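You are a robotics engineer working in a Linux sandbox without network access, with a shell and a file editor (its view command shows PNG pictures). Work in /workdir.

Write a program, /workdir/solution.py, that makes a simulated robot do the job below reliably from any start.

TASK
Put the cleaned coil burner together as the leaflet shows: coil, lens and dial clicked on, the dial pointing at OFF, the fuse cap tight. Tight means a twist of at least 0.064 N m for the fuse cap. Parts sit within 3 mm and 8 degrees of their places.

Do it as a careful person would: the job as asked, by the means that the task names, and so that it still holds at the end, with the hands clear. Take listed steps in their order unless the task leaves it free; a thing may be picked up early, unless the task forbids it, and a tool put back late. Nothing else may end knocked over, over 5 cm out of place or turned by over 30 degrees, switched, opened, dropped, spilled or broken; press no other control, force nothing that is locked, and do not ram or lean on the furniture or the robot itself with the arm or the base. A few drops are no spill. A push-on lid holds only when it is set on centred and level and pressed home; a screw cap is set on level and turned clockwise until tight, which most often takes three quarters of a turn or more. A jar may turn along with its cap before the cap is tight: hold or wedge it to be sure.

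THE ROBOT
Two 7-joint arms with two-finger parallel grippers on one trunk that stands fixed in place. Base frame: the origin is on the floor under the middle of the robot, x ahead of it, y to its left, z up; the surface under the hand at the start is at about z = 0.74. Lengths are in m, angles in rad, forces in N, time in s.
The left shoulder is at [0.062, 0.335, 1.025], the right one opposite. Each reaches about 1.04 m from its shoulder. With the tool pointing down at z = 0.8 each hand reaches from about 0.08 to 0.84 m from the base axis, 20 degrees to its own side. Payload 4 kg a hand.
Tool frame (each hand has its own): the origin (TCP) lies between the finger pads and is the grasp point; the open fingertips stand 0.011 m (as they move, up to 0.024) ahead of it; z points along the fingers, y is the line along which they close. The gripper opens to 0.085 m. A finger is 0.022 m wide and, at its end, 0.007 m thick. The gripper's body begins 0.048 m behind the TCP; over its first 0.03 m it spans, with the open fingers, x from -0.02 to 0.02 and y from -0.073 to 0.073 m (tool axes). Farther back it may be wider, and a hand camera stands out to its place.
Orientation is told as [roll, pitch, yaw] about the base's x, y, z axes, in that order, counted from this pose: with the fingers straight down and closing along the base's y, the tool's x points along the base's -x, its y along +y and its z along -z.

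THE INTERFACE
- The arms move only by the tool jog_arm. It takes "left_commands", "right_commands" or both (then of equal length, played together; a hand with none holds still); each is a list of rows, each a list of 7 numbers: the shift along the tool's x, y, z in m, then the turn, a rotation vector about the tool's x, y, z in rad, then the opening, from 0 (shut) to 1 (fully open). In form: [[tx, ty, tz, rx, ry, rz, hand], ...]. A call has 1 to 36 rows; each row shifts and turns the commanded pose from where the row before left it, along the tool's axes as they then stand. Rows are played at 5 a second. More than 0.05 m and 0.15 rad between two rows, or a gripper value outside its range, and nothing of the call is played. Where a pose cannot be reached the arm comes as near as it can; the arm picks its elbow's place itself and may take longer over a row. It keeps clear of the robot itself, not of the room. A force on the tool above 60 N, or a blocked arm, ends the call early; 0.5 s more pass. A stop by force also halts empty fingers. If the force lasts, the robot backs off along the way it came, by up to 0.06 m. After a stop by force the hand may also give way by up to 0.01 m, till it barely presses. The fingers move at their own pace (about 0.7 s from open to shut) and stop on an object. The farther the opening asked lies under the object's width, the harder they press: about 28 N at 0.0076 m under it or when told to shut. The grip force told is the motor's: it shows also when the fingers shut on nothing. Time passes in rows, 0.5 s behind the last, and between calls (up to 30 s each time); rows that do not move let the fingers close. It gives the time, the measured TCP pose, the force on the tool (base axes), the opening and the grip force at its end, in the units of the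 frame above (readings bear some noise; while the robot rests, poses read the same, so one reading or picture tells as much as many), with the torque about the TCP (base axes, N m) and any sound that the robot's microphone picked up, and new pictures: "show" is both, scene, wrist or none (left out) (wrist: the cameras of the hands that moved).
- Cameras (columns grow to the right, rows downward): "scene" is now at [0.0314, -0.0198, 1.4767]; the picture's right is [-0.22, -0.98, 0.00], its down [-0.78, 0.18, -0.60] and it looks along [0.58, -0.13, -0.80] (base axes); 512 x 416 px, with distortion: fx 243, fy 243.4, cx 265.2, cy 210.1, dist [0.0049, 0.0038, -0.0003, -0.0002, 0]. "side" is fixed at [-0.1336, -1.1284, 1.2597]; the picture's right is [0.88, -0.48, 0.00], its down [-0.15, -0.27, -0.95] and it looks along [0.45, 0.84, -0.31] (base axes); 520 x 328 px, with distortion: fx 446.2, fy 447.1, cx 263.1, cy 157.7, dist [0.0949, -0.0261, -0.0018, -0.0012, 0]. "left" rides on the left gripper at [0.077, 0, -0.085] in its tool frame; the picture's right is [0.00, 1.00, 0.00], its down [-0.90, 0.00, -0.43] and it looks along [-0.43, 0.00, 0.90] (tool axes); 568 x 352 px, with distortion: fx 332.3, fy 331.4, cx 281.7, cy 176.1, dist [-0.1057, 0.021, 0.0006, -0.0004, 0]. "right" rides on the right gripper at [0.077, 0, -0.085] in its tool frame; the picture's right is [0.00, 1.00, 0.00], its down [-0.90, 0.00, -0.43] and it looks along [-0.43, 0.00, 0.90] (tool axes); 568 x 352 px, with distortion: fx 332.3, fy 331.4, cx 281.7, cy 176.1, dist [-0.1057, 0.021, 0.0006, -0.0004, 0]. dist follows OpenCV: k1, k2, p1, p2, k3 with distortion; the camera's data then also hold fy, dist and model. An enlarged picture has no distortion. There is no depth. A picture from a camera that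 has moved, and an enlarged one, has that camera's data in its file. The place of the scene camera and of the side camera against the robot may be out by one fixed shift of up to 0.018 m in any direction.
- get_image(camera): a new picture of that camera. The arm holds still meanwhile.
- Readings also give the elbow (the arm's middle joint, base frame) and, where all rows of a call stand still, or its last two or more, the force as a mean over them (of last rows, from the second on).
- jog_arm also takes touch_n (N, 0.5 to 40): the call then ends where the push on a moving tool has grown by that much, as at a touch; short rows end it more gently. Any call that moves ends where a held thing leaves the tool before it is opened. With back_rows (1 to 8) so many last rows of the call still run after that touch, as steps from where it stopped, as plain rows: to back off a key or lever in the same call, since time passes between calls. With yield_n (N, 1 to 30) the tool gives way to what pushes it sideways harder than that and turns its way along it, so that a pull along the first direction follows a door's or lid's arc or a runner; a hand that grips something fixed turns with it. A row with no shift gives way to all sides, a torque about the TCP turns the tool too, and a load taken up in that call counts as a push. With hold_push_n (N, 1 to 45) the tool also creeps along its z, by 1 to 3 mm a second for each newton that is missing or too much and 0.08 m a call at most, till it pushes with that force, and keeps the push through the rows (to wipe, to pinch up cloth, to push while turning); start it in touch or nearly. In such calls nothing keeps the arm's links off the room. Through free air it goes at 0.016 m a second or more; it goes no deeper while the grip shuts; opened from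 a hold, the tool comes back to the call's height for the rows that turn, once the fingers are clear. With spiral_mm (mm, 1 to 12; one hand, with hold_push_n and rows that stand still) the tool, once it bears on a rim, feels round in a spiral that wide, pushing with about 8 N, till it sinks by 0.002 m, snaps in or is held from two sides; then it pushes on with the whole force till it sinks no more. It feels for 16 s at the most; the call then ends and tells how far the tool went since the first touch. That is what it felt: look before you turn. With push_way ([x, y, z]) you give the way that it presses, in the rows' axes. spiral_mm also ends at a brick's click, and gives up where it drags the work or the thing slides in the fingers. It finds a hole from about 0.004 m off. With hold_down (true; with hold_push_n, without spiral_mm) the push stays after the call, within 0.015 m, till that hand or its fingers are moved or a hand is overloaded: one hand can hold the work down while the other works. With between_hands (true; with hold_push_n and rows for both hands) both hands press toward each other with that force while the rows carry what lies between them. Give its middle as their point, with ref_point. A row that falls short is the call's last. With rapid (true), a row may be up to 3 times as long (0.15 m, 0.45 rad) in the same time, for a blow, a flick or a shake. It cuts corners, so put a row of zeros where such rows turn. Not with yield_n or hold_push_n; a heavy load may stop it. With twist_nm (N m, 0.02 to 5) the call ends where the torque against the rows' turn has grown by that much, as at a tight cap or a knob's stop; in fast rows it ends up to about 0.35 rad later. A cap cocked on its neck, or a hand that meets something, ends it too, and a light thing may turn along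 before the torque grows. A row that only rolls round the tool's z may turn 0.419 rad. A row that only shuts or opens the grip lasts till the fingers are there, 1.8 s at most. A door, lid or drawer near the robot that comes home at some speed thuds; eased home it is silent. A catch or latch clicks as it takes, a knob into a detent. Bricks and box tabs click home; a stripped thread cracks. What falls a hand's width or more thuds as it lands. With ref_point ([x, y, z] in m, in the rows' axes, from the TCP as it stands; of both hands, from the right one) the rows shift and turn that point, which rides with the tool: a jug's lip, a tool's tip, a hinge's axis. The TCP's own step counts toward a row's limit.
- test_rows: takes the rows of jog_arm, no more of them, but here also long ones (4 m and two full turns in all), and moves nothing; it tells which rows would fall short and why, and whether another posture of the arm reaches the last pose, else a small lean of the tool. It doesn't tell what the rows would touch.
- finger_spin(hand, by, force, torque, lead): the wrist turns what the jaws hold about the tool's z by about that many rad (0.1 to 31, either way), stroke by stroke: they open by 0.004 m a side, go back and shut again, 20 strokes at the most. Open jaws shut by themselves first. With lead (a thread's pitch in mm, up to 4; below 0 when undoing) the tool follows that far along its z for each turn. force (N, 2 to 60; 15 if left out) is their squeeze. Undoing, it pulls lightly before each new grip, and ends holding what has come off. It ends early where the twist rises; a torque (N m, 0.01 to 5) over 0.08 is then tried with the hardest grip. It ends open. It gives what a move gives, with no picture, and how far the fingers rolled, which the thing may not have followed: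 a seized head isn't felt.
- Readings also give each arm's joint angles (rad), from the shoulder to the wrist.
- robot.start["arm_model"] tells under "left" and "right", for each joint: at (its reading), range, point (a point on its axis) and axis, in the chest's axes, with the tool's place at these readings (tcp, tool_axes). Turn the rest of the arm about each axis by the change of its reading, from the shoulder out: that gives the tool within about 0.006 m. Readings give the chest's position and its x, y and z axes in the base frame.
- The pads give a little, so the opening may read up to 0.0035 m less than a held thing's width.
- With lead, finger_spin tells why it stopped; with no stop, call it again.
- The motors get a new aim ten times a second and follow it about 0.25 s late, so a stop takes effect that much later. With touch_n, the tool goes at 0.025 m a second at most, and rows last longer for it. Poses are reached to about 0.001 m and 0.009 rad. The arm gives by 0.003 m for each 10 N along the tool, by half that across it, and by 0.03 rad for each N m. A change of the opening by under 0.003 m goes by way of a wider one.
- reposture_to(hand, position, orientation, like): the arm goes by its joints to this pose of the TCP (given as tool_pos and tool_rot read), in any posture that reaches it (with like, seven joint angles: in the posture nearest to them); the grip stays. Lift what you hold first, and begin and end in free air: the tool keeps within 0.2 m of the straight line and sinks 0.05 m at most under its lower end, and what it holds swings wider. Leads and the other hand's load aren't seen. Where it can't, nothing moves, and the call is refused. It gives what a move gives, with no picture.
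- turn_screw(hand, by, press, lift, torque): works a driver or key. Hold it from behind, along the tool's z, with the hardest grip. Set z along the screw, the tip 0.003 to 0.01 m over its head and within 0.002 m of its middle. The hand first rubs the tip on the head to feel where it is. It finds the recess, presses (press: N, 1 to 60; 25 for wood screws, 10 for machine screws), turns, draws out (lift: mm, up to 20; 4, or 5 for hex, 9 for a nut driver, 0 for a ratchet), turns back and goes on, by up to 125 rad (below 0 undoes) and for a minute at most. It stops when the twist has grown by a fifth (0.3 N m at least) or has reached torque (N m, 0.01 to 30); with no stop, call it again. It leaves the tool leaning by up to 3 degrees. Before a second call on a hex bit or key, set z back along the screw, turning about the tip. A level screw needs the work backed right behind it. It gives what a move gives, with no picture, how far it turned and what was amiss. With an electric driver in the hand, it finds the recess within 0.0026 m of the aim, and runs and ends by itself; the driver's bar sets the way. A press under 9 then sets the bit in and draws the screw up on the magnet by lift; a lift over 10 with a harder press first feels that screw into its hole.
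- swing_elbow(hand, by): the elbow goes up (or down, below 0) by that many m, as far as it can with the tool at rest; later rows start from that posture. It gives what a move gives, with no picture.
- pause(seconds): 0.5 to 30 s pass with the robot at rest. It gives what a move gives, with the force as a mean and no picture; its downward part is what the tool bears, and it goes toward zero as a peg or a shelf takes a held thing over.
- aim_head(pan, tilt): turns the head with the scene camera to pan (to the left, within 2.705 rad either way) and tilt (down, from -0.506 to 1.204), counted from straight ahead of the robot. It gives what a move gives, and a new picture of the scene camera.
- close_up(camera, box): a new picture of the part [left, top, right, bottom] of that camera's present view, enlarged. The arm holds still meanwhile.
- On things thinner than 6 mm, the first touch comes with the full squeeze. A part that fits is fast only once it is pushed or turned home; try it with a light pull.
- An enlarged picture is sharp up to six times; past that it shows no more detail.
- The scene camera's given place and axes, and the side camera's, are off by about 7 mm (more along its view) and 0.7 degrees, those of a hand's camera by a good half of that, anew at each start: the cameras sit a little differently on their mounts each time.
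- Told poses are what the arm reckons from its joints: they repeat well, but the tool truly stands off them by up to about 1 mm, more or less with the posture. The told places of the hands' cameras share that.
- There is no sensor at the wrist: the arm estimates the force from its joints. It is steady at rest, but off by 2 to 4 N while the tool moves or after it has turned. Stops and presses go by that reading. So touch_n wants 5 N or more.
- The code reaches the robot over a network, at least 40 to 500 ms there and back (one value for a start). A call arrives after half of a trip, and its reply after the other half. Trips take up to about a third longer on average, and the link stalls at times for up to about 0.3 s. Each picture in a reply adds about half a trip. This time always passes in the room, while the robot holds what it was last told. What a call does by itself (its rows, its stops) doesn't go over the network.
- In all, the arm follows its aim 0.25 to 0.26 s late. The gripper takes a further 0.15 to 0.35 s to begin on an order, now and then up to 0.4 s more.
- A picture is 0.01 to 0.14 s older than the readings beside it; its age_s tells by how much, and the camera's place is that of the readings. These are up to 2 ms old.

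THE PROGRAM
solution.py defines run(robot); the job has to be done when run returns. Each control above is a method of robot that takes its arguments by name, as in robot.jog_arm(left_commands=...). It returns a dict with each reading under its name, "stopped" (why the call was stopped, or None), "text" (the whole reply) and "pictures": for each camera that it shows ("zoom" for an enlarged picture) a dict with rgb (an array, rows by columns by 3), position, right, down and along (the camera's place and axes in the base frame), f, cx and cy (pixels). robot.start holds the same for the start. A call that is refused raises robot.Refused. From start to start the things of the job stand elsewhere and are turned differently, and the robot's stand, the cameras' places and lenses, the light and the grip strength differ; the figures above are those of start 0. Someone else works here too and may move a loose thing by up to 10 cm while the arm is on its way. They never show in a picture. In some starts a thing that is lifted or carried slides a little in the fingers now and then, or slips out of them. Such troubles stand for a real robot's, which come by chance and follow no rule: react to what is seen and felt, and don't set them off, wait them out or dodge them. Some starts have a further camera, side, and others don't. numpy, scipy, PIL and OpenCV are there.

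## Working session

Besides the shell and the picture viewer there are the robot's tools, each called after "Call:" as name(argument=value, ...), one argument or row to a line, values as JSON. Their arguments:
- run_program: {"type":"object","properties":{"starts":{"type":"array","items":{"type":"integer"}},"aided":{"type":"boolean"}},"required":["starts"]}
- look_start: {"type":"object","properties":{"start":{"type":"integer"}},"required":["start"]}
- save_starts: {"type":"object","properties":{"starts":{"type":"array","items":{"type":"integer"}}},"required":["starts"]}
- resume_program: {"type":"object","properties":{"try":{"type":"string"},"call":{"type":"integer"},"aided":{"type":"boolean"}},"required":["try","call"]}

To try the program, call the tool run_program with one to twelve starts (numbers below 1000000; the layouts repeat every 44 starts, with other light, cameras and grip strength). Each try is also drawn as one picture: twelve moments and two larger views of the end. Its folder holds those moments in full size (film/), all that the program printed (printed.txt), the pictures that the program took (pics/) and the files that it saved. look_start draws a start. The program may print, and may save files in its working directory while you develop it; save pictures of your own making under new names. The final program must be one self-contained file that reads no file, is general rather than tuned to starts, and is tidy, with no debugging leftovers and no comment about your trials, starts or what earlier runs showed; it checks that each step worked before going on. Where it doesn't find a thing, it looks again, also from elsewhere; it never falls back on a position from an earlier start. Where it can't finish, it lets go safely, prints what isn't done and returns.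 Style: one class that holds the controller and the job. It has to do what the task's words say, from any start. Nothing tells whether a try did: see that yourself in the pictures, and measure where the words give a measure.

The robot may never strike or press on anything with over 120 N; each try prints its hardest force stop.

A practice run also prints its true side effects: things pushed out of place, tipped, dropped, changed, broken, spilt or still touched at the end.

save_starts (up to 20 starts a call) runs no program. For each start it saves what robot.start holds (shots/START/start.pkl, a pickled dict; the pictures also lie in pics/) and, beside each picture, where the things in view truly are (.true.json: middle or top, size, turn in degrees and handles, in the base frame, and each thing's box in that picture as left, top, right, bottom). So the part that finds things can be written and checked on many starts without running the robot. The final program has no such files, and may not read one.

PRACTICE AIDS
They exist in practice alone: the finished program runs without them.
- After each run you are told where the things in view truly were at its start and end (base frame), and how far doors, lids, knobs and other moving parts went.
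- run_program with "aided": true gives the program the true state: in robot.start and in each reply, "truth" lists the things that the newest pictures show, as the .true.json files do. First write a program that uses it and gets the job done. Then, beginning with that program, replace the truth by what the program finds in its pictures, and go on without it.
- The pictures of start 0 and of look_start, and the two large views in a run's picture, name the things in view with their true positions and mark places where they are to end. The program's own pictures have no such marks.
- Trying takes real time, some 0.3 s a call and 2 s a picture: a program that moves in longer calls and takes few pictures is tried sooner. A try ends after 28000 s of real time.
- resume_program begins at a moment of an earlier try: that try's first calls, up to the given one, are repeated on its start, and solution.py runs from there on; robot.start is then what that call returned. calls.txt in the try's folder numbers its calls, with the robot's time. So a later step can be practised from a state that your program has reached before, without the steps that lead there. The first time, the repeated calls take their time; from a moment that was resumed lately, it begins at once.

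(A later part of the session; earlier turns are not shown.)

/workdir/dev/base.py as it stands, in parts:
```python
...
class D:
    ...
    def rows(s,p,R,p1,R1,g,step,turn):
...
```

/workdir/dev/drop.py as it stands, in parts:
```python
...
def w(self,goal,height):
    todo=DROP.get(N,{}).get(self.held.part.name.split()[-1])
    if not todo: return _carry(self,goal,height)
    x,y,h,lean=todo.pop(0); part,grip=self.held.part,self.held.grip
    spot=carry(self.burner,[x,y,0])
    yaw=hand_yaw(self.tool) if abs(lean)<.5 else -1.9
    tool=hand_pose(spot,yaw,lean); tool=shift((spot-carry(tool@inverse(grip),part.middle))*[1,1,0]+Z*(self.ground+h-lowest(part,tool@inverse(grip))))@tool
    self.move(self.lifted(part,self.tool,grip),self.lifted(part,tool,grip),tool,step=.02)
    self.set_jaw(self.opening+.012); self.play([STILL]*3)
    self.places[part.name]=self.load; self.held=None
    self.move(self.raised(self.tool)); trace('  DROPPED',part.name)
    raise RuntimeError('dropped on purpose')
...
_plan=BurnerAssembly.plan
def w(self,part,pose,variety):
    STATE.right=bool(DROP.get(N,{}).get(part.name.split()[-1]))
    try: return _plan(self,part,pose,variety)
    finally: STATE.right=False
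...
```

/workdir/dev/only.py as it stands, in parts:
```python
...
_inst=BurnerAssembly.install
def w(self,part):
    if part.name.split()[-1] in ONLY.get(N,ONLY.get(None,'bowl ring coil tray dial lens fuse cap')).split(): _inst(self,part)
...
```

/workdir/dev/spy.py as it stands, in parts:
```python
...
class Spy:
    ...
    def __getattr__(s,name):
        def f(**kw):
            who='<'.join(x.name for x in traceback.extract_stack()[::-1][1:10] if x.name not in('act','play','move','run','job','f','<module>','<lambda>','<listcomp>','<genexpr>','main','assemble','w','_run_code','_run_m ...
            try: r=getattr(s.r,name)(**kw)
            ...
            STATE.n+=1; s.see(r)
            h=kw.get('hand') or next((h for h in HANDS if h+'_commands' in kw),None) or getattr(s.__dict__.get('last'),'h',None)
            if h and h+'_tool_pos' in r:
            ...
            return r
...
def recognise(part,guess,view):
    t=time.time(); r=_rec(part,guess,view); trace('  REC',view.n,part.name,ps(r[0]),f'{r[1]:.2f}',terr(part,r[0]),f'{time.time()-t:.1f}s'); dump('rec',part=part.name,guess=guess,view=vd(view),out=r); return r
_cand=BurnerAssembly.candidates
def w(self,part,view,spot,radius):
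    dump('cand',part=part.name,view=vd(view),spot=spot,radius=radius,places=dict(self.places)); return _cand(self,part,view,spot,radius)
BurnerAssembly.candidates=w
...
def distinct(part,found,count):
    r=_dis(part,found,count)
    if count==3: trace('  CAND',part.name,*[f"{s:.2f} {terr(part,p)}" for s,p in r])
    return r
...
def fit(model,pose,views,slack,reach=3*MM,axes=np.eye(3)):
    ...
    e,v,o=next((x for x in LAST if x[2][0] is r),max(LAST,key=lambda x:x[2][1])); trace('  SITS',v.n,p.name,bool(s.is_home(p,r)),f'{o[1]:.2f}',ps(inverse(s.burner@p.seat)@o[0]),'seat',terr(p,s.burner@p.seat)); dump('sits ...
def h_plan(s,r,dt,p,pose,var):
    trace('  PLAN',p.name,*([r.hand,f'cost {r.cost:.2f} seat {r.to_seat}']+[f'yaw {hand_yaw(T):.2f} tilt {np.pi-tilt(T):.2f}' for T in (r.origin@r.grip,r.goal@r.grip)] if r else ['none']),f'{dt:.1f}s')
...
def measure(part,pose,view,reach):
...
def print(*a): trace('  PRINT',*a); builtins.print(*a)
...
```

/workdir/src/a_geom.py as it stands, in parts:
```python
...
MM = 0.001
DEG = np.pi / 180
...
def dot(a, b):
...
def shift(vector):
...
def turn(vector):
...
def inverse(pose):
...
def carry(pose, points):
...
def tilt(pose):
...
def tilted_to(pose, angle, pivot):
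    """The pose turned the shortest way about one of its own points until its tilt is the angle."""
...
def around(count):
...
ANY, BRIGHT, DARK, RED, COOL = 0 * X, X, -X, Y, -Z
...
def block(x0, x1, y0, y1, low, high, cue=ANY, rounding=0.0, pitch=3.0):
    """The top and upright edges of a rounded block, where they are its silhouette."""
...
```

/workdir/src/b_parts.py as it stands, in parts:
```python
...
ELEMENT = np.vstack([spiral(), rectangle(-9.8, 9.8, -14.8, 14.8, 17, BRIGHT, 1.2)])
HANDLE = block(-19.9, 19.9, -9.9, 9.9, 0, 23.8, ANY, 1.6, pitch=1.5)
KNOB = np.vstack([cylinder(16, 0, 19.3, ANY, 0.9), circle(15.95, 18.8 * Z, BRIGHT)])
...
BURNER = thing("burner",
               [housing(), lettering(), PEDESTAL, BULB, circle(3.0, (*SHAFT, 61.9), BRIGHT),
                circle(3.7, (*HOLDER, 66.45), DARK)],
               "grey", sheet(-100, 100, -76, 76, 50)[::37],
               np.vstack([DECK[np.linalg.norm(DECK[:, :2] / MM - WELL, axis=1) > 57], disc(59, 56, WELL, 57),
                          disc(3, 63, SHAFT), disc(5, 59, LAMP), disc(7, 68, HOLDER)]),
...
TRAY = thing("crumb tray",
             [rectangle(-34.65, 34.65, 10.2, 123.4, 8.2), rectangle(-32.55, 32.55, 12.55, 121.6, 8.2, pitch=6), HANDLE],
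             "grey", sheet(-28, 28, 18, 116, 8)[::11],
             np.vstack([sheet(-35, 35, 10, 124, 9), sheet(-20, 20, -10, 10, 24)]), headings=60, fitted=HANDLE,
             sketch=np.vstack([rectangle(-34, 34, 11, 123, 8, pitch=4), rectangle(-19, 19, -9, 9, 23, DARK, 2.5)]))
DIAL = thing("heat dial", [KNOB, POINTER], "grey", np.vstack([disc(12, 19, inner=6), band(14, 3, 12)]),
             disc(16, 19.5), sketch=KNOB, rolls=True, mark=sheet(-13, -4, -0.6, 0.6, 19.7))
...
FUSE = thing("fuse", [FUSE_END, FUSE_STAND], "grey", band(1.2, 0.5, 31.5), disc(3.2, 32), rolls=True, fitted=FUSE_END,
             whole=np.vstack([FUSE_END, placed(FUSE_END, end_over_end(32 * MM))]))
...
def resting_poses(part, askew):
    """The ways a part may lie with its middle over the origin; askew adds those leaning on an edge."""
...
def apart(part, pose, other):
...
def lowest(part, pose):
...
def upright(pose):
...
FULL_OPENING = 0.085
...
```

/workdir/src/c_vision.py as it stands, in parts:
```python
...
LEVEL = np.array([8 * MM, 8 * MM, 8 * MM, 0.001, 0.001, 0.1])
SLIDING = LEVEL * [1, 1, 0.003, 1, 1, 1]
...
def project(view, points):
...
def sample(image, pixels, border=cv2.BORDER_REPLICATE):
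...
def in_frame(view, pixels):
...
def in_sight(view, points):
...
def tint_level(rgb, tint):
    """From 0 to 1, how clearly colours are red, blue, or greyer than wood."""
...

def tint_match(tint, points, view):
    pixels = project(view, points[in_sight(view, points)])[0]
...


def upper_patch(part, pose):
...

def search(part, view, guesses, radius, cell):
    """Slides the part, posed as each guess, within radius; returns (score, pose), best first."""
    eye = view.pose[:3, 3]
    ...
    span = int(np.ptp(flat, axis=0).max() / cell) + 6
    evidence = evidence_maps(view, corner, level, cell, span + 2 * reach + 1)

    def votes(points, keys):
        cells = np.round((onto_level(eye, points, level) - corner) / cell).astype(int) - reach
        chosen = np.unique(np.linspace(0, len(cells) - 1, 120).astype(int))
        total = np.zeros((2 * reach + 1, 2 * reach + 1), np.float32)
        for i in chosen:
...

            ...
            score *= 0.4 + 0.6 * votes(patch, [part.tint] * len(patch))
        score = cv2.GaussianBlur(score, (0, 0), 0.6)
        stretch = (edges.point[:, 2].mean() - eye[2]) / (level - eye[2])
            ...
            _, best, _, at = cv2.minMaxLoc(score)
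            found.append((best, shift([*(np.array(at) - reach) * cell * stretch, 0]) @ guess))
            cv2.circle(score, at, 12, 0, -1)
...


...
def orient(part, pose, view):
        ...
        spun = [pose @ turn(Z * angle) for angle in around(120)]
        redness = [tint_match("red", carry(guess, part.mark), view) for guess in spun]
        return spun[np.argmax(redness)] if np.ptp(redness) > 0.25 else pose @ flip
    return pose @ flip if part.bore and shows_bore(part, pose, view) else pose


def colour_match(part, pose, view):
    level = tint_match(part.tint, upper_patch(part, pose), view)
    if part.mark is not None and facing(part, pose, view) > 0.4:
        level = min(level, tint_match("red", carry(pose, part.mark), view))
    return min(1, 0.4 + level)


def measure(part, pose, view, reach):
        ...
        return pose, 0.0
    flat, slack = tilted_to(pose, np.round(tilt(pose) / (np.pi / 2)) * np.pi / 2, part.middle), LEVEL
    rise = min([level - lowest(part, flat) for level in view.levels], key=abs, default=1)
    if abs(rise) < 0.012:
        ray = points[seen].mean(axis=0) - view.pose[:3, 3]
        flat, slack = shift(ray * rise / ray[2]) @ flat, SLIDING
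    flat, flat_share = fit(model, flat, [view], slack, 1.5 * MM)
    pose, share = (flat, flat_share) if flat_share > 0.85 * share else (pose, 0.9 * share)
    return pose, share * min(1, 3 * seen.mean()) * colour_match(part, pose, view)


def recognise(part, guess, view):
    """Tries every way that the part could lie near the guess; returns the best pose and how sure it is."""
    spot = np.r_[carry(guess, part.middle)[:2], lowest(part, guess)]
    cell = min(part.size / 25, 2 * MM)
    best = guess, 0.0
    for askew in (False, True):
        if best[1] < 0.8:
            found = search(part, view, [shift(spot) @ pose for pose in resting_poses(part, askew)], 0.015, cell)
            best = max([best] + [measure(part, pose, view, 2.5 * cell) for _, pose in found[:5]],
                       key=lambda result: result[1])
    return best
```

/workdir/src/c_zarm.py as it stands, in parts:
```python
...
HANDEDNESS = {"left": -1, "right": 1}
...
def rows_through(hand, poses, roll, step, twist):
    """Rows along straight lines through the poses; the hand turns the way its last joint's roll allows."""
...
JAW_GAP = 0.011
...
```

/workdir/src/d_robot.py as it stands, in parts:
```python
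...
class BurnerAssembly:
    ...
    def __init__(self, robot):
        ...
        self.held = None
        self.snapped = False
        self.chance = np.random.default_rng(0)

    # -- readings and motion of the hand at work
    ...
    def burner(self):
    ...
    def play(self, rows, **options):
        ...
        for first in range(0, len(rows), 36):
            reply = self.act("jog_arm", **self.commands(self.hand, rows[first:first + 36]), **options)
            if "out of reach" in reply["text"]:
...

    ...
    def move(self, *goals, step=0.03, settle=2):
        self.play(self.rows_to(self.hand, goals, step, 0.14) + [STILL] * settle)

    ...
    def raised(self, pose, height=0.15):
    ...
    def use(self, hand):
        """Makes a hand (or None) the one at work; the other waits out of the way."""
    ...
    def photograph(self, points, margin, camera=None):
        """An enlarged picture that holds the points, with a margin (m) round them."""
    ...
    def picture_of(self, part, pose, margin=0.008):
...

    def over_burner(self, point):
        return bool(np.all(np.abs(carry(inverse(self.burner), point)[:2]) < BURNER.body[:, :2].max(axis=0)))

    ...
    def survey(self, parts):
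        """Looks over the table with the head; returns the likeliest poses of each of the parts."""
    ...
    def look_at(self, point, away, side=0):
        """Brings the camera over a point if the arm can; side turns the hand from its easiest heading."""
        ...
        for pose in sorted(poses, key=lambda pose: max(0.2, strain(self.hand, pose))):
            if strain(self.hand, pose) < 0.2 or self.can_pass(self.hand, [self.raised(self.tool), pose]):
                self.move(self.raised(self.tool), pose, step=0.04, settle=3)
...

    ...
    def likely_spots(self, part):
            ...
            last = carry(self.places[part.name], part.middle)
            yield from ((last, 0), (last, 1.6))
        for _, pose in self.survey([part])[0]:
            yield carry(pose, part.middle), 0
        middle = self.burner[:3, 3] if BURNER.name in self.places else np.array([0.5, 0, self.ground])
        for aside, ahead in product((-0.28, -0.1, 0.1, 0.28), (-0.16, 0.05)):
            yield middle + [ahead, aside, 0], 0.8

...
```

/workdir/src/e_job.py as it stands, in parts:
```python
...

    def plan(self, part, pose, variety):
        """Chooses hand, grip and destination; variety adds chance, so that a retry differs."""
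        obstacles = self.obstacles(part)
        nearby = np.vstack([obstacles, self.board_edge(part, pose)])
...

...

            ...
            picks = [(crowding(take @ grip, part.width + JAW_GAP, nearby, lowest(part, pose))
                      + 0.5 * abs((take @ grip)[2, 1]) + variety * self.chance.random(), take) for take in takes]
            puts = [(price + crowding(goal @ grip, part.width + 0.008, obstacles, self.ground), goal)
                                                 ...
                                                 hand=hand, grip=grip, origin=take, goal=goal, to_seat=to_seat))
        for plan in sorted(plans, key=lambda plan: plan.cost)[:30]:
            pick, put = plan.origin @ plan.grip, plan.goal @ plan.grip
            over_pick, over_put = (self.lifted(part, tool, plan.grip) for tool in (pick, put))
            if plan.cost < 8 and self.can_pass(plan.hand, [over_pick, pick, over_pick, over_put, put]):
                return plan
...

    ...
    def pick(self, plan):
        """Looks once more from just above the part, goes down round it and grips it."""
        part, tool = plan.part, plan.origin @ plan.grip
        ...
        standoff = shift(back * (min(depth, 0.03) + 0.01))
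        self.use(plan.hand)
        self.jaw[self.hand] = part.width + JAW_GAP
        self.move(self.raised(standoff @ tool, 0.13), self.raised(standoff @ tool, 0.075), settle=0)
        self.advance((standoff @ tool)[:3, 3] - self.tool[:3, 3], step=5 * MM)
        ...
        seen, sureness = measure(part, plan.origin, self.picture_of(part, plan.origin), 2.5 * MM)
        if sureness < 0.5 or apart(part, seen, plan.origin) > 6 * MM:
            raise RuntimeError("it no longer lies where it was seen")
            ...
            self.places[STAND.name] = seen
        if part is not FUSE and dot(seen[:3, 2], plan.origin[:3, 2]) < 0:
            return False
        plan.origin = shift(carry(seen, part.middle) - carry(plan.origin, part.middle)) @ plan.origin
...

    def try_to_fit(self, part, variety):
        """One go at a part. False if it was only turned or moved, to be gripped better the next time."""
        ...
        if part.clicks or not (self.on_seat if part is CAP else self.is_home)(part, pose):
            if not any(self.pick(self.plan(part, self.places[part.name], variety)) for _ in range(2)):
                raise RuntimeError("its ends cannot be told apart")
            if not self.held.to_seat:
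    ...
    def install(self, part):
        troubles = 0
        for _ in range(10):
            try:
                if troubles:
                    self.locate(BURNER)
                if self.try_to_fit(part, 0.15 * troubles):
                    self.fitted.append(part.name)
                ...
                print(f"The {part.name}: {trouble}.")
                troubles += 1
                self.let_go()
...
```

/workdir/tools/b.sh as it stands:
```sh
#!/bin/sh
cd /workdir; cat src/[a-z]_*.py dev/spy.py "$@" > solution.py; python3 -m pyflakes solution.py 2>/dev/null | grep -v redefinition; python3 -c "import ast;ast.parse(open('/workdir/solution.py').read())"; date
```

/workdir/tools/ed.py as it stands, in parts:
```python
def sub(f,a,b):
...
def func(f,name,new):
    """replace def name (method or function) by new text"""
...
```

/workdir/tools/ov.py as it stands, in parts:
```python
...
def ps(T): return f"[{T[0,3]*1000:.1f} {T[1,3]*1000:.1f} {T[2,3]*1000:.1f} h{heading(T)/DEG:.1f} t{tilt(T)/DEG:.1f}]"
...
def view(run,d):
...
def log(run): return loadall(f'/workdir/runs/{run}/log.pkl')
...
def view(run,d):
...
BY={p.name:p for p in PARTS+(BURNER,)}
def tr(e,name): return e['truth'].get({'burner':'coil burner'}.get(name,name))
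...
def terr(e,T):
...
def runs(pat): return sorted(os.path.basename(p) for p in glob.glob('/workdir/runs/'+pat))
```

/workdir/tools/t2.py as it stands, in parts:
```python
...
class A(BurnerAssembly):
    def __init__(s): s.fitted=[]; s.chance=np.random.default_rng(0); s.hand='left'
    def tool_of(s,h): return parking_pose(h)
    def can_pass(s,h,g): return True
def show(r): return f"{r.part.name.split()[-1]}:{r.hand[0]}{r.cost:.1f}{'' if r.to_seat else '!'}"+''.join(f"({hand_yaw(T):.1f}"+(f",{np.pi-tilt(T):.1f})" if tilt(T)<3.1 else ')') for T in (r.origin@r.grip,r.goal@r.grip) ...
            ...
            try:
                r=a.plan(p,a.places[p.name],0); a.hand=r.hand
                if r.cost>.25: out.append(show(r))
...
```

View /workdir/v/a.png

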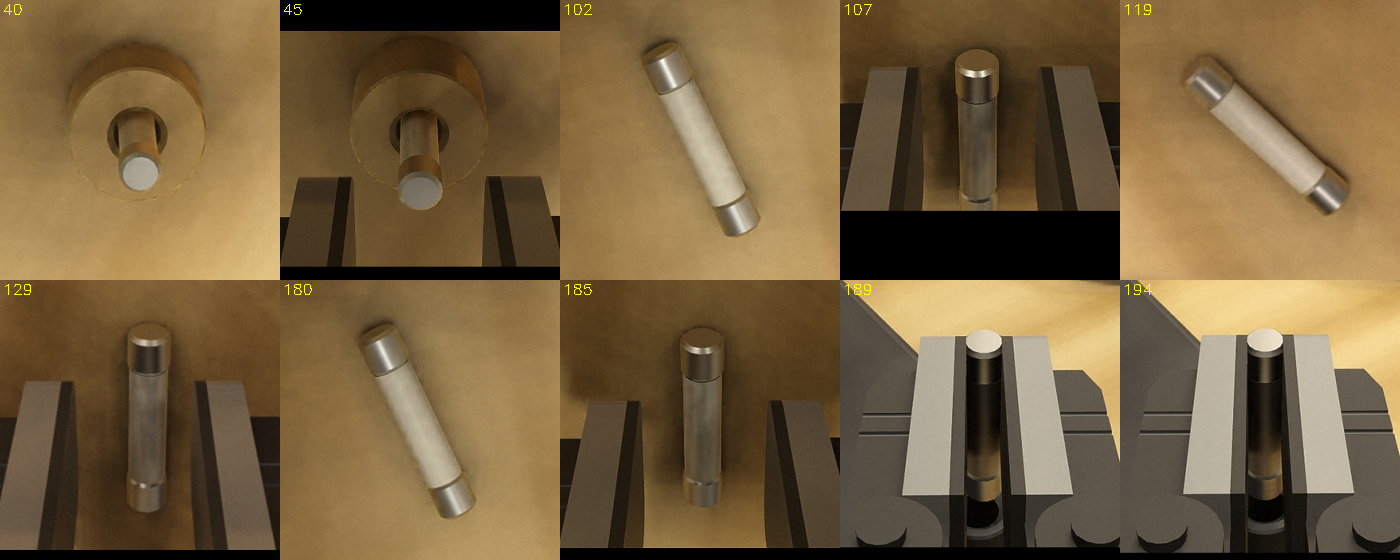

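```bash
cd /workdir && grep -H "left the tool" runs/*/trace.txt runs/00*/printed.txt | grep -v PRINT | sed 's/ q \[[^]]*\]//' | cut -c1-260; cat > /tmp/t.py <<'EOF'
exec(open('/workdir/tools/ov.py').read())
run='013_start7'; ims=[]
for e in log(run):
    if e['part']=='fuse' and e['kind']=='cand' and e['n']>50 and 'tool' in e['view']:
        v=view(run,e['view']); c=np.array(tr(e,'fuse')['centre'])
        if in_sight(v,c[None])[0] and np.abs(c-e['spot']).max()<.15:
            g=[shift([*e['spot'][:2],.75])@p for p in resting_poses(FUSE,False)]
            F=search(FUSE,v,g,.15,1.16*MM)
            print(v.n,[(round(s,2),round(float(measure(FUSE,p,v,2.3*MM)[1]),2),int(np.linalg.norm(terr(e,p)))) for s,p in distinct(FUSE,F,6)])
            ims.append(v.rgb[:,:,::-1])
ims=ims[:4]
cv2.imwrite('v/a.png',np.vstack([np.hstack(ims[i:i+2]) for i in range(0,len(ims),2)]))
EOF
python3 /tmp/t.py
```

```text
runs/007_start0/trace.txt:205 up<pick t378.5 r [363.1, -188.3, 800.8] [-0.002, -0.002, -0.989] F [3.3, 1.1, 5.8] Mz -0.15 o 0.0 18.3  ['stopped in row 3 (right hand): the held thing left the tool; the commanded pose is now the measured one']
runs/007_start0/trace.txt:208 place t382.3 r [376.3, -179.1, 815.2] [0.007, -0.004, -0.988] F [2.7, 1.9, 0.8] Mz -0.22 o 0.0 22.2  ['stopped in row 3 (right hand): the held thing left the tool; the commanded pose is now the measured one']
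runs/008_start0/trace.txt:66 up<pick t203.2 r [431.3, -365.0, 870.4] [-0.002, 0.007, 3.047] F [0.7, 2.8, 2.5] Mz -0.33 o 0.0 21.6  ['stopped in row 5 (right hand): the held thing left the tool; the commanded pose is now the measured one']
runs/011_start0/trace.txt:102 carry_to<lower_on<try_to_fit<i t233.1 r [549.9, -232.4, 859.0] [0.003, 0.003, -1.07] F [-2.2, 4.8, -2.8] o 0.0 22.8  ['stopped in row 8 (right hand): the held thing left the tool; the commanded pose is now the measured one']
runs/011_start0/trace.txt:118 carry_to<lower_on<try_to_fit<i t264.2 r [540.3, -179.8, 859.6] [0.0, 0.001, -1.276] F [-0.4, 2.3, 0.2] o 0.0 22.4  ['stopped in row 10 (right hand): the held thing left the tool; the commanded pose is now the measured one']
58 [(0.6, 0.68, 129), (0.53, 0.77, 108), (0.53, 0.45, 80), (0.42, 0.54, 168), (0.38, 0.39, 85)]
63 [(0.58, 0.65, 123), (0.55, 0.62, 101), (0.45, 0.62, 75), (0.45, 0.53, 154)]
81 [(0.6, 0.75, 134), (0.52, 0.51, 114), (0.47, 0.44, 83), (0.38, 0.36, 158), (0.38, 0.41, 89)]
101 [(0.47, 0.42, 75), (0.44, 0.58, 88), (0.39, 0.7, 0), (0.37, 0.47, 85), (0.36, 0.52, 49)]
116 [(0.49, 0.63, 123), (0.47, 0.39, 142), (0.43, 0.55, 163), (0.43, 0.45, 100), (0.36, 0.48, 108), (0.33, 0.53, 73)]
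136 [(0.56, 0.58, 172), (0.48, 0.42, 141), (0.47, 0.66, 122), (0.38, 0.56, 96), (0.35, 0.51, 107)]
141 [(0.6, 0.59, 152), (0.49, 0.46, 128), (0.46, 0.53, 91)]
164 [(0.58, 0.42, 89), (0.58, 0.42, 102), (0.49, 0.55, 125), (0.45, 0.65, 149), (0.41, 0.53, 58), (0.37, 0.54, 192)]
179 [(0.49, 0.4, 75), (0.46, 0.48, 87), (0.41, 0.74, 1), (0.39, 0.51, 85), (0.35, 0.49, 48), (0.34, 0.53, 97)][ WARN:0@7.116] global loadsave.cpp:1063 imwrite_ Unsupported depth image for selected encoder is fallbacked to CV_8U.
```

View /workdir/v/a.png

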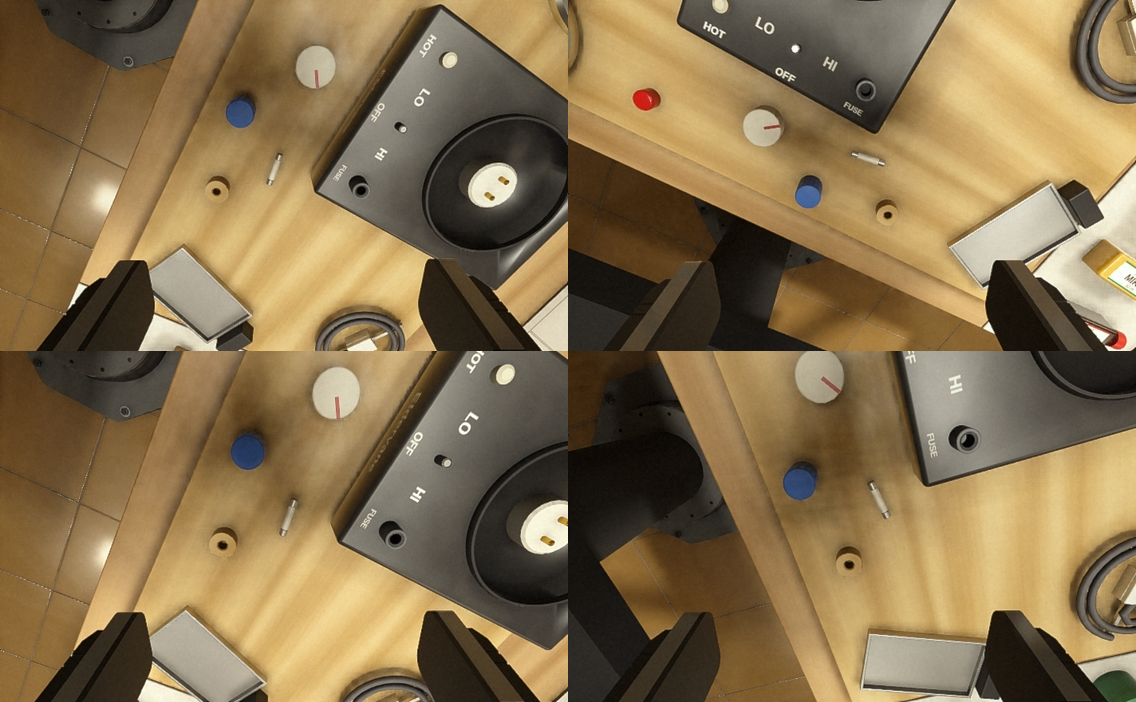

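```bash
cd /workdir && cat > /tmp/e3.py <<'EOF'
exec(open('/workdir/tools/ed.py').read())
sub('c','''def search(part, view, guesses, radius, cell):
    """Slides the part, posed as each guess, within radius; returns (score, pose), best first."""''',
'''def search(part, view, guesses, radius, cell, odds=None):
    """Slides the part, posed as each guess, within radius; returns (score, pose), best first.

    odds, if given, tells for an array of shifts how likely each is.
    """''')
sub('c','''span + 2 * reach + 1)

''','''span + 2 * reach + 1)
    steps = np.arange(-reach, reach + 1) * cell
    shifts = np.stack(np.meshgrid(steps, steps, 0), axis=-1)[:, :, 0]
    weights = odds(shifts) if odds else 1

''')
sub('c','score = cv2.GaussianBlur(score, (0, 0), 0.6)','score = cv2.GaussianBlur(score, (0, 0), 0.6) * weights')
sub('c','shift([*(np.array(at) - reach) * cell * stretch, 0]) @ guess','shift(shifts[at[::-1]] * stretch) @ guess')
sub('c','''    flat, slack = tilted_to(pose, np.round(tilt(pose) / (np.pi / 2)) * np.pi / 2, part.middle), LEVEL
    rise = min([level - lowest(part, flat) for level in view.levels], key=abs, default=1)
    if abs(rise) < 0.012:
        ray = points[seen].mean(axis=0) - view.pose[:3, 3]
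        flat, slack = shift(ray * rise / ray[2]) @ flat, SLIDING
    flat, flat_share = fit(model, flat, [view], slack, 1.5 * MM)
''','''    flat = tilted_to(pose, np.round(tilt(pose) / (np.pi / 2)) * np.pi / 2, part.middle)
    ray = points[seen].mean(axis=0) - view.pose[:3, 3]
    rises = [rise for rise in np.subtract(view.levels, lowest(part, flat)) if abs(rise) < 0.02]
    fits = [(*fit(model, shift(ray * rise / ray[2]) @ flat, [view], SLIDING if rises else LEVEL, 1.5 * MM), rise)
            for rise in rises or [0]]
    flat, flat_share, _ = max(fits, key=lambda found: found[1] - 5 * abs(found[2]))
''')
func('d','candidates','''
    def candidates(self, part, view, spot, radius, on_top=False):
        """Scored poses that the part may have near a spot, on the work surface or on top of the burner."""
        def odds(shifts):
            local = carry(inverse(self.burner), spot + shifts)
            in_area = (local[..., 0] < 0.21) * np.interp(np.abs(local[..., 1]), (0.3, 0.45), (1, 0))
            return in_area * (self.over_burner(spot + shifts) == on_top)

        cell = np.clip(part.size / 14, MM, 2.5 * MM)
        guesses = [shift([*spot[:2], self.ground + 0.05 * on_top]) @ pose for pose in resting_poses(part, False)]
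        found = [(score * (1 if upright(pose) else 0.8), pose)
                 for score, pose in search(part, view, guesses, radius, cell, None if part is BURNER else odds)]
        return [(score * measure(part, pose, view, 2 * cell)[1] ** 0.5, pose)
                for score, pose in distinct(part, found, 5) if score > 0.05]
''')
func('d','over_burner','''
    def over_burner(self, points):
        return np.all(np.abs(carry(inverse(self.burner), points)[..., :2]) < BURNER.body[:, :2].max(axis=0), axis=-1)
''')
func('d','is_near','')
func('d','inspect','''
    def inspect(self, part, spot, side):
        """Looks for the part round a spot with the hand's camera; returns its pose or None."""
        if not self.look_at(spot, 0.3, side):
            return None
        wide = self.photograph(spot, 0.13 + part.size)
        tiers = (False,) if part is BURNER else (True, False) if self.over_burner(spot) else (False, True)
        for on_top in tiers:
            for _, guess in distinct(part, self.candidates(part, wide, spot, 0.15, on_top), 3 - on_top):
                pose, sureness = recognise(part, guess, self.picture_of(part, guess, 0.012))
                rests = -0.018 < lowest(part, pose) - self.ground < (0.09 if on_top else 0.025)
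                if rests and sureness > (0.68 if part.rolls else 0.58):
                    return pose
        return None
''')
sub('d','''        for _, pose in self.survey([part])[0]:
            yield carry(pose, part.middle), 0
        middle = self.burner[:3, 3] if BURNER.name in self.places else np.array([0.5, 0, self.ground])
        for aside, ahead in product((-0.28, -0.1, 0.1, 0.28), (-0.16, 0.05)):
''','''        for _, pose in self.survey([part])[0]:
            yield carry(pose, part.middle), 0
        middle = self.burner[:3, 3] if BURNER.name in self.places else np.array([0.5, 0, self.ground])
        for aside, ahead in product((0, -0.22, 0.22), (-0.16, 0.03)):
''')
sub('e','''        if sureness < 0.5 or apart(part, seen, plan.origin) > 6 * MM:''','''        if sureness < 0.5:''')
sub('e','''        if part is not FUSE and dot(seen[:3, 2], plan.origin[:3, 2]) < 0:
            return False''','''        if apart(part, seen, plan.origin) > 6 * MM or part is not FUSE and dot(seen[:3, 2], plan.origin[:3, 2]) < 0.9:
            return False''')
sub('e','''"""Looks once more from just above the part, goes down round it and grips it."""''','''"""Looks once more from just above the part and grips it; False if that look calls for another plan."""''')
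sub('e','''for _ in range(2)):
                raise RuntimeError("its ends cannot be told apart")''','''for _ in range(3)):
                raise RuntimeError("the pictures disagree on how it lies")''')
sub('e','''        for plan in sorted(plans, key=lambda plan: plan.cost)[:30]:
''','''        for plan in sorted((plan for plan in plans if plan.cost < 8), key=lambda plan: plan.cost)[:30]:
''')
sub('e','''            if plan.cost < 8 and self.can_pass(plan.hand, [over_pick, pick, over_pick, over_put, put]):''','''            self.use(plan.hand)
            if self.can_pass(over_pick, pick, over_pick, over_put, put):''')
sub('e','''        self.use(plan.hand)
        self.jaw[self.hand] = part.width + JAW_GAP
        self.move(self.raised(standoff @ tool, 0.13),''','''        self.jaw[self.hand] = part.width + JAW_GAP
        self.move(self.raised(self.tool, 0.13), self.raised(standoff @ tool, 0.13),''')
func('d','rows_to','''
    def rows_to(self, goals, step, twist):
        roll = HANDEDNESS[self.hand] * self.reading[self.hand + "_joint angles"][6]
        return rows_through(self.hand, [self.tool, *goals], roll, step, twist)
''')
func('d','can_pass','''
    def can_pass(self, *goals):
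        try:
            return "fall short" not in self.robot.test_rows(**self.commands(self.rows_to(goals, 0.3, 0.6)))["text"]
        except self.robot.Refused:
            return False
''')
func('d','commands','''
    def commands(self, rows):
        grip = float(np.clip(self.jaw[self.hand] / FULL_OPENING, 0, 1))
        return {self.hand + "_commands": [[*map(float, row), grip] for row in rows]}
''')
sub('d','self.commands(self.hand, rows[first','self.commands(rows[first')
sub('d','self.rows_to(self.hand, goals, step','self.rows_to(goals, step')
sub('d','self.can_pass(self.hand, [self.raised(self.tool), pose])','self.can_pass(self.raised(self.tool), pose)')
sub('dev/spy.py','''def w(self,part,view,spot,radius):''','''def w(self,part,view,spot,radius,on_top=False):''')
sub('dev/spy.py','''return _cand(self,part,view,spot,radius)''','''return _cand(self,part,view,spot,radius,on_top)''')
sub('dev/spy.py','if count==3:','if count<=3:')
sub('tools/t2.py','def can_pass(s,h,g): return True','def can_pass(s,*g): return True\n    def use(s,h): pass')
sub('dev/drop.py',"else -1.9","else -1.3")
EOF
python3 /tmp/e3.py; tools/b.sh; cat > tools/t8.py <<'EOF'
# re-run recognise / measure on all logged true sightings
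exec(open('/workdir/tools/ov.py').read())
from collections import defaultdict
S=defaultdict(list); F=defaultdict(list)
for run in runs(sys.argv[1]):
    cnt=defaultdict(int)
    for e in log(run):
        if e['kind'] not in('rec','hover') or (len(sys.argv)>2 and e['part'].split()[-1] not in sys.argv[2:]): continue
        p=BY[e['part']]; true=np.abs(terr(e,e['guess'])[:2]).max()<18
        cnt[p.name,true]+=1
        if cnt[p.name,true]>8 or p is BURNER: continue
        v=view(run,e['view'])
        if not v.levels: v.levels=[.75] if p is FUSE and upright(e['guess']) else [.75,.74]
        T,s=recognise(p,e['guess'],v) if e['kind']=='rec' else measure(p,e['guess'],v,2.5*MM)
        er=terr(e,T); (S if true else F)[p.name,e['kind']].append(s)
        if true and (np.abs(er).max()>2.5 or s<.7): print(run,v.n,e['kind'],p.name,f'{s:.2f}',er,round(tilt(T)/DEG),tr(e,p.name)['tilt'],f"was {e['out'][1]:.2f}",terr(e,e['out'][0]))
for k in sorted(S): print(k,len(S[k]),np.percentile(S[k],[0,10,50]),'false',len(F[k]),np.sort(F[k])[-3:])
EOF
export OMP_NUM_THREADS=1; (python3 tools/t8.py '01[01]*' > /tmp/o1 &  python3 tools/t8.py '01[23]*' > /tmp/o2; wait); cat /tmp/o1 /tmp/o2
```

```text
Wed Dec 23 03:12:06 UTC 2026
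010_start10 45 rec crumb tray 0.81 [ -1.92  16.96 -10.  ] 0 0 was 0.89 [-0.23 -0.96 -1.72]
011_start0 155 hover crumb tray 0.60 [-0.25  0.77  0.01] 0 0 was 0.57 [-1.13  0.41 -1.11]
011_start2 160 rec crumb tray 0.34 [20.39 20.09 49.64] 16 0 was 0.34 [20.39 20.09 49.64]
('crumb tray', 'hover') 6 [0.6  0.67 0.78] false 0 []
('crumb tray', 'rec') 13 [0.34 0.82 0.94] false 8 [0.5  0.51 0.52]
('drip bowl', 'hover') 4 [0.95 0.95 0.97] false 0 []
('drip bowl', 'rec') 10 [0.91 0.93 0.98] false 0 []
('fuse', 'hover') 3 [0.84 0.85 0.89] false 0 []
('fuse', 'rec') 3 [0.76 0.79 0.89] false 8 [0.54 0.55 0.59]
('fuse cap', 'hover') 3 [1. 1. 1.] false 0 []
('fuse cap', 'rec') 9 [0.85 0.91 0.97] false 0 []
('heat dial', 'hover') 3 [0.79 0.8  0.81] false 0 []
('heat dial', 'rec') 8 [0.81 0.84 0.93] false 1 [0.72]
('heating coil', 'hover') 6 [0.72 0.74 0.81] false 0 []
('heating coil', 'rec') 12 [0.83 0.85 0.91] false 0 []
('lamp lens', 'hover') 3 [1. 1. 1.] false 0 []
('lamp lens', 'rec') 9 [0.97 0.97 0.98] false 0 []
('trim ring', 'hover') 4 [0.97 0.97 0.97] false 1 [0.07]
('trim ring', 'rec') 11 [0.89 0.98 1.  ] false 0 []
013_start5 87 hover heat dial 0.53 [-0.47 -0.11  0.21] 0 0 was 0.53 [-0.47 -0.11  0.21]
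013_start7 107 hover fuse 0.46 [ 1.41 -5.13  0.3 ] 90 90 was 0.39 [-0.59  3.35 -9.7 ]
013_start7 185 hover fuse 0.68 [-0.43  0.77 -0.9 ] 90 90 was 0.68 [-0.43  0.77 -0.9 ]
('crumb tray', 'hover') 2 [0.77 0.78 0.83] false 0 []
('crumb tray', 'rec') 2 [0.96 0.96 0.98] false 0 []
('drip bowl', 'hover') 4 [0.88 0.89 0.94] false 0 []
('drip bowl', 'rec') 4 [0.94 0.94 0.95] false 0 []
('fuse', 'hover') 6 [0.46 0.57 0.82] false 0 []
('fuse', 'rec') 6 [0.82 0.82 0.84] false 24 [0.56 0.56 0.57]
('fuse cap', 'hover') 19 [0.95 0.97 1.  ] false 0 []
('fuse cap', 'rec') 13 [0.92 0.92 0.95] false 0 []
('heat dial', 'hover') 5 [0.53 0.62 0.81] false 0 []
('heat dial', 'rec') 5 [0.8  0.8  0.86] false 0 []
('heating coil', 'hover') 5 [0.82 0.82 0.83] false 0 []
('heating coil', 'rec') 5 [0.93 0.94 0.95] false 8 [0.3  0.31 0.33]
('lamp lens', 'hover') 3 [1. 1. 1.] false 0 []
('lamp lens', 'rec') 3 [0.97 0.97 0.98] false 0 []
('trim ring', 'hover') 4 [0.97 0.97 0.98] false 0 []
('trim ring', 'rec') 4 [0.98 0.98 0.99] false 0 []
```

```bash
cd /workdir && python3 tools/v1.py 010_start10:45 013_start5:87 011_start0:155 013_start5:82; grep "REC.*dial" runs/01[01]*/trace.txt | cut -c1-170; grep "REC.*dial\|HOVER.*dial\|GRIP.*dial" runs/013_start5/trace.txt
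```

```text
runs/010_start10/trace.txt:  REC 48 heat dial [522.3 6.1 811.0 h-95.6 t21.8] 0.56 err(242.9 13.5 63.1 t33 h-165) 1.6s
runs/010_start14/trace.txt:  REC 48 heat dial [333.6 53.7 749.2 h54.8 t0.0] 0.94 err(0.6 -0.3 -1.1 t0 h-0) 1.9s
runs/010_start16/trace.txt:  REC 48 heat dial [213.3 -5.0 739.7 h46.1 t0.0] 0.92 err(0.3 0.0 -0.5 t0 h0) 0.8s
runs/010_start18/trace.txt:  REC 48 heat dial [281.3 90.8 746.7 h96.2 t27.7] 0.81 err(0.7 -0.3 -0.7 t28 h-2) 1.5s
runs/010_start19/trace.txt:  REC 50 heat dial [376.0 137.2 746.2 h-20.6 t22.6] 0.86 err(-0.8 1.2 0.2 t23 h-3) 0.8s
runs/010_start5/trace.txt:  REC 48 heat dial [289.1 -124.8 750.0 h-2.9 t0.0] 0.96 err(0.1 -0.8 -0.3 t0 h0) 0.8s
runs/011_start0/trace.txt:  REC 209 heat dial [332.6 -95.8 749.6 h54.8 t0.0] 0.95 err(-0.4 0.2 -0.7 t0 h-0) 0.4s
runs/011_start1/trace.txt:  REC 149 heat dial [348.3 -10.3 748.0 h95.6 t0.0] 0.88 err(0.3 -1.3 -2.3 t0 h1) 0.4s
runs/011_start3/trace.txt:  REC 174 heat dial [290.4 38.8 749.8 h170.5 t0.0] 0.94 err(0.4 -1.2 -0.5 t0 h1) 0.6s
  REC 82 heat dial [288.8 -124.4 750.5 h-2.9 t0.0] 0.94 err(-0.2 -0.4 0.2 t0 h0) 1.0s
  HOVER 87 heat dial 0.53 t0 err(-0.5 -0.1 0.2 t0 h1)
  REC 100 heat dial [289.1 -123.7 749.8 h-3.5 t0.0] 0.97 err(0.1 -0.7 -0.4 t0 h-1) 0.5s
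  HOVER 105 heat dial 0.87 t0 err(-0.2 0.0 -0.4 t0 h-1)
  GRIP 109 heat dial 0.73/0.75 [0.4, -0.0, -0.7, -0.2, -9.0, -3.9] err(-0.2 0.2 -0.1 t0 h-0)
  GRIP 113 heat dial 0.72/0.74 [0.2, 0.0, -0.2, -0.2, 2.5, -0.5] err(0.1 0.1 0.6 t0 h-0)
```

View /workdir/v/a.png

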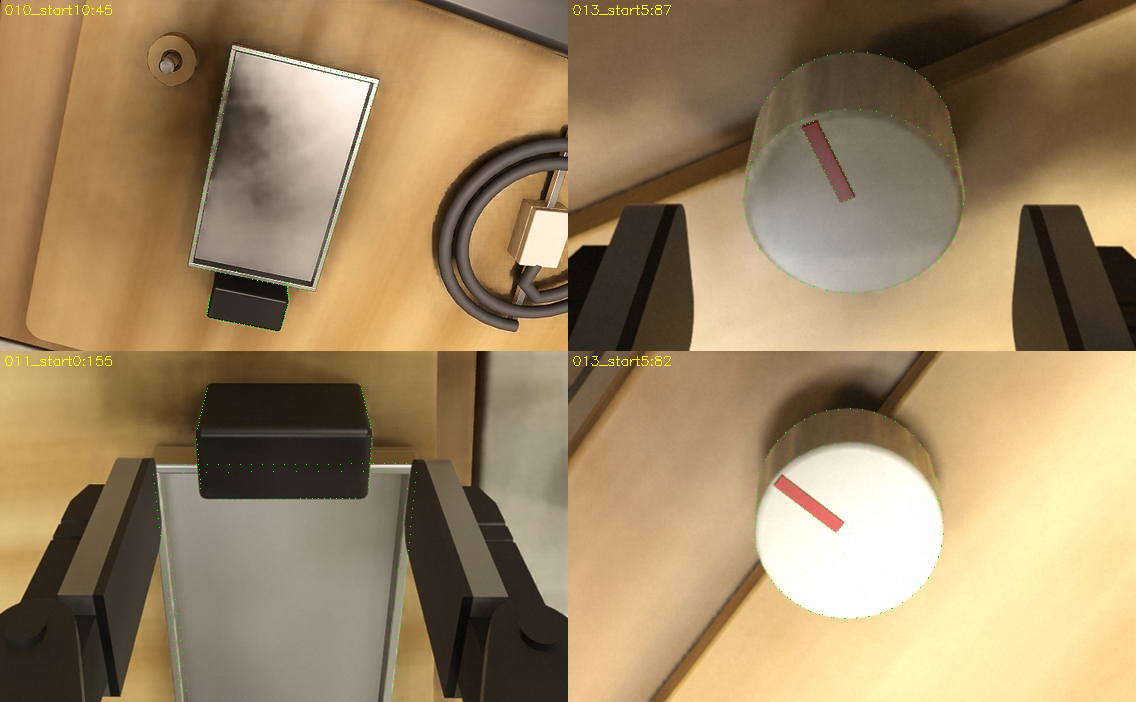

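```bash
cd /workdir && cat > /tmp/t.py <<'EOF'
exec(open('/workdir/tools/ov.py').read())
run='010_start10'
e=[e for e in log(run) if e['view']['n']==45][-1]; v=view(run,e['view']); v.levels=[.75,.74]
_f=fit
def fit(m,p,vs,sl,*a):
    r=_f(m,p,vs,sl,*a); print('   ',len(m),sl[2],terr(e,r[0]),ps(r[0]),round(r[1],2)); return r
print(terr(e,e['guess']),ps(e['guess'])); recognise(TRAY,e['guess'],v)
out=[]
for run in runs('01*'):
    for e in log(run):
        if e['part']==DIAL.name and e['kind'] in('rec','hover'):
            v=view(run,e['view']); T=e['out'][0]
            P=np.array([carry(T@turn(Z*a),DIAL.mark) for a in around(120)])
            c=np.log(sample(v.rgb,project(v,P)[0])+15); r=(c[...,0]-c[...,1]).mean(1); out.append(round(float(r.max()-np.median(r)),2))
print(sorted(out))
EOF
OMP_NUM_THREADS=1 python3 /tmp/t.py
```

```text
[-2.5   2.5  -1.57] [398.5 -234.2 748.4 h6.0 t0.0]
    134 0.008 [ -1.09  -0.99 -11.24] [398.8 -237.8 738.9 h4.9 t0.3] 0.73
    302 0.008 [ -0.43  -1.87 -16.13] [399.1 -238.9 735.1 h4.8 t1.7] 0.67
    302 2.4e-05 [-2.67  2.24 -0.  ] [397.3 -234.5 750.0 h5.0 t0.0] 0.48
    302 2.4e-05 [-0.46  0.57 -9.99] [399.5 -236.2 740.0 h5.0 t0.0] 0.72
    134 0.008 [-0.89 -1.75  1.87] [398.7 -237.6 748.1 h4.8 t3.8] 0.82
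    302 0.008 [-0.01 -2.5  -1.74] [400.1 -238.6 745.3 h5.3 t3.0] 0.9
    302 2.4e-05 [-0.3  -1.55 -0.01] [399.7 -238.3 750.0 h5.0 t0.0] 0.73
    302 2.4e-05 [ 0.03 -4.86 -9.99] [400.0 -241.6 740.0 h5.1 t0.0] 0.64
    134 0.008 [-2.64 18.63 -4.14] [387.6 -105.2 743.3 h-175.2 t2.6] 0.72
    302 0.008 [-1.89 17.59 -8.03] [388.4 -106.3 739.0 h-175.7 t3.5] 0.69
    302 2.4e-05 [-2.14 19.4  -0.03] [388.0 -103.8 750.0 h-175.1 t0.0] 0.81
    302 2.4e-05 [ -1.92  16.96 -10.  ] [388.1 -106.3 740.0 h-175.0 t0.0] 0.81
    134 0.008 [-1.67 19.05 -4.63] [390.4 -104.3 744.2 h-176.6 t2.1] 0.51
    302 0.008 [-2.43 19.12 -2.61] [388.4 -103.9 747.9 h-175.0 t4.0] 0.75
    302 2.4e-05 [-2.14 19.4  -0.03] [388.0 -103.8 750.0 h-175.2 t0.0] 0.81
    302 2.4e-05 [ -1.92  16.96 -10.  ] [388.1 -106.3 740.0 h-175.0 t0.0] 0.81
    134 0.008 [4.16 1.57 9.58] [394.3 -233.7 753.8 h-1.6 t12.0] 0.5
    302 0.008 [3.85 0.76 8.66] [396.9 -234.2 751.4 h0.8 t11.1] 0.55
    302 2.4e-05 [ 3.85 -0.88  0.  ] [399.6 -237.9 750.0 h0.7 t0.0] 0.4
    302 2.4e-05 [  4.76  -5.03 -10.  ] [401.2 -242.0 740.0 h1.5 t0.0] 0.4
[0.15, 0.38, 0.53, 0.63, 0.64, 0.66, 0.66, 0.71, 0.71, 0.72, 0.72, 0.73, 0.8, 0.84, 0.85, 1.04, 1.13, 1.23, 1.24, 1.25, 1.26, 1.37]
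```

```bash
cd /workdir && cat > /tmp/e4.py <<'EOF'
exec(open('/workdir/tools/ed.py').read())
sub('c','''        redness = [tint_match("red", carry(guess, part.mark), view) for guess in spun]
        return spun[np.argmax(redness)] if np.ptp(redness) > 0.25 else pose @ flip
''','''        pixels = project(view, [carry(guess, part.mark) for guess in spun])[0]
        redness = np.log(sample(view.rgb, pixels) + 15).mean(axis=1) @ [1, -1, 0]
        return spun[redness.argmax()] if redness.max() - np.median(redness) > 0.2 else pose @ flip
''')
func('c','colour_match','''
def colour_match(part, pose, view):
    points = upper_patch(part, pose)
    pixels = project(view, points[in_sight(view, points)])[0]
    return min(1, 0.4 + tint_level(sample(view.rgb, pixels[None]), part.tint).mean()) if len(pixels) else 0.8
''')
func('c','tint_match','')
func('c','recognise','''
def recognise(part, guess, view):
    """Tries every way that the part could lie near the guess; returns the best pose and how sure it is."""
    spot = np.r_[carry(guess, part.middle)[:2], lowest(part, guess)]
    cell = min(part.size / 25, 2 * MM)
    best, surest = guess, 0.0
    for askew in (False, True):
        guesses = [shift(spot) @ pose for pose in resting_poses(part, askew)]
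        for _, rough in search(part, view, guesses, 0.01 + 0.2 * part.size, cell)[:5]:
            pose, sureness = measure(part, rough, view, 2.5 * cell)
            sureness *= in_frame(view, project(view, carry(pose, part.model[:, :3]))[0]).mean()
            if sureness > surest:
                best, surest = pose, sureness
        if surest > 0.8:
            break
    return best, surest
''')
sub('d','self.picture_of(part, guess, 0.012))','self.picture_of(part, guess, 0.01 + 0.2 * part.size))')
sub('d','''            yield from ((last, 0), (last, 1.6))''','''            yield from ((last, side) for side in np.roll((0, 1.6), self.troubles))''')
sub('d','''        self.snapped = False
        self.chance''','''        self.snapped = False
        self.troubles = 0
        self.chance''')
sub('e','''    def plan(self, part, pose, variety):
        """Chooses hand, grip and destination; variety adds chance, so that a retry differs."""
        obstacles =''','''    def plan(self, part):
        """Chooses hand, grip and destination; after trouble, chance makes the choice differ."""
        pose = self.places[part.name]
        obstacles =''')
sub('e','''+ variety * self.chance.random(), take) for take in takes]''','''+ 0.15 * self.troubles * self.chance.random(), take)
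                     for take in takes]''')
sub('e','def try_to_fit(self, part, variety):','def try_to_fit(self, part):')
sub('e','self.plan(part, self.places[part.name], variety)','self.plan(part)')
sub('e','''        troubles = 0
        for _ in range(10):
            try:
                if troubles:''','''        self.troubles = 0
        for _ in range(12):
            try:
                if self.troubles:''')
sub('e','self.try_to_fit(part, 0.15 * troubles)','self.try_to_fit(part)')
sub('e','                troubles += 1','                self.troubles += 1')
sub('b','''HANDLE = block(-19.9, 19.9, -9.9, 9.9, 0, 23.8, ANY,''','''HANDLE = block(-19.9, 19.9, -9.9, 9.9, 0, 23.8, ANY,''')
sub('dev/spy.py','def h_plan(s,r,dt,p,pose,var):','def h_plan(s,r,dt,p):')
sub('dev/drop.py','def w(self,part,pose,variety):','def w(self,part):')
sub('dev/drop.py','_plan(self,part,pose,variety)','_plan(self,part)')
sub('tools/t2.py',"a.plan(p,a.places[p.name],0)","a.plan(p)")
sub('tools/t2.py',"s.fitted=[];","s.fitted=[]; s.troubles=0;")
EOF
python3 /tmp/e4.py; tools/b.sh; export OMP_NUM_THREADS=1; (python3 tools/t8.py '01[01]*' > /tmp/o1 &  python3 tools/t8.py '01[23]*' > /tmp/o2; wait); cat /tmp/o1 /tmp/o2 | grep -v "hover')"
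```

```text
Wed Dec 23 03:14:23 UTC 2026
010_start10 45 rec crumb tray 0.81 [-0.01 -2.5  -1.74] 3 0 was 0.89 [-0.23 -0.96 -1.72]
011_start0 155 hover crumb tray 0.60 [-0.25  0.77  0.01] 0 0 was 0.57 [-1.13  0.41 -1.11]
011_start2 160 rec crumb tray 0.34 [20.39 20.09 49.64] 16 0 was 0.34 [20.39 20.09 49.64]
('crumb tray', 'rec') 13 [0.34 0.82 0.94] false 8 [0.5  0.51 0.52]
('drip bowl', 'rec') 10 [0.91 0.93 0.98] false 0 []
('fuse', 'rec') 3 [0.76 0.79 0.89] false 8 [0.54 0.55 0.59]
('fuse cap', 'rec') 9 [0.85 0.91 0.97] false 0 []
('heat dial', 'rec') 8 [0.81 0.84 0.93] false 1 [0.72]
('heating coil', 'rec') 12 [0.83 0.85 0.91] false 0 []
('lamp lens', 'rec') 9 [0.97 0.97 0.98] false 0 []
('trim ring', 'rec') 11 [0.89 0.98 1.  ] false 0 []
013_start7 107 hover fuse 0.46 [ 1.41 -5.13  0.3 ] 90 90 was 0.39 [-0.59  3.35 -9.7 ]
013_start7 185 hover fuse 0.68 [-0.43  0.77 -0.9 ] 90 90 was 0.68 [-0.43  0.77 -0.9 ]
('crumb tray', 'rec') 2 [0.96 0.96 0.98] false 0 []
('drip bowl', 'rec') 4 [0.94 0.94 0.95] false 0 []
('fuse', 'rec') 6 [0.82 0.82 0.84] false 24 [0.56 0.56 0.57]
('fuse cap', 'rec') 13 [0.92 0.92 0.95] false 0 []
('heat dial', 'rec') 5 [0.8  0.81 0.86] false 0 []
('heating coil', 'rec') 5 [0.93 0.94 0.95] false 8 [0.31 0.33 0.43]
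('lamp lens', 'rec') 3 [0.97 0.97 0.98] false 0 []
('trim ring', 'rec') 4 [0.98 0.98 0.99] false 0 []
```

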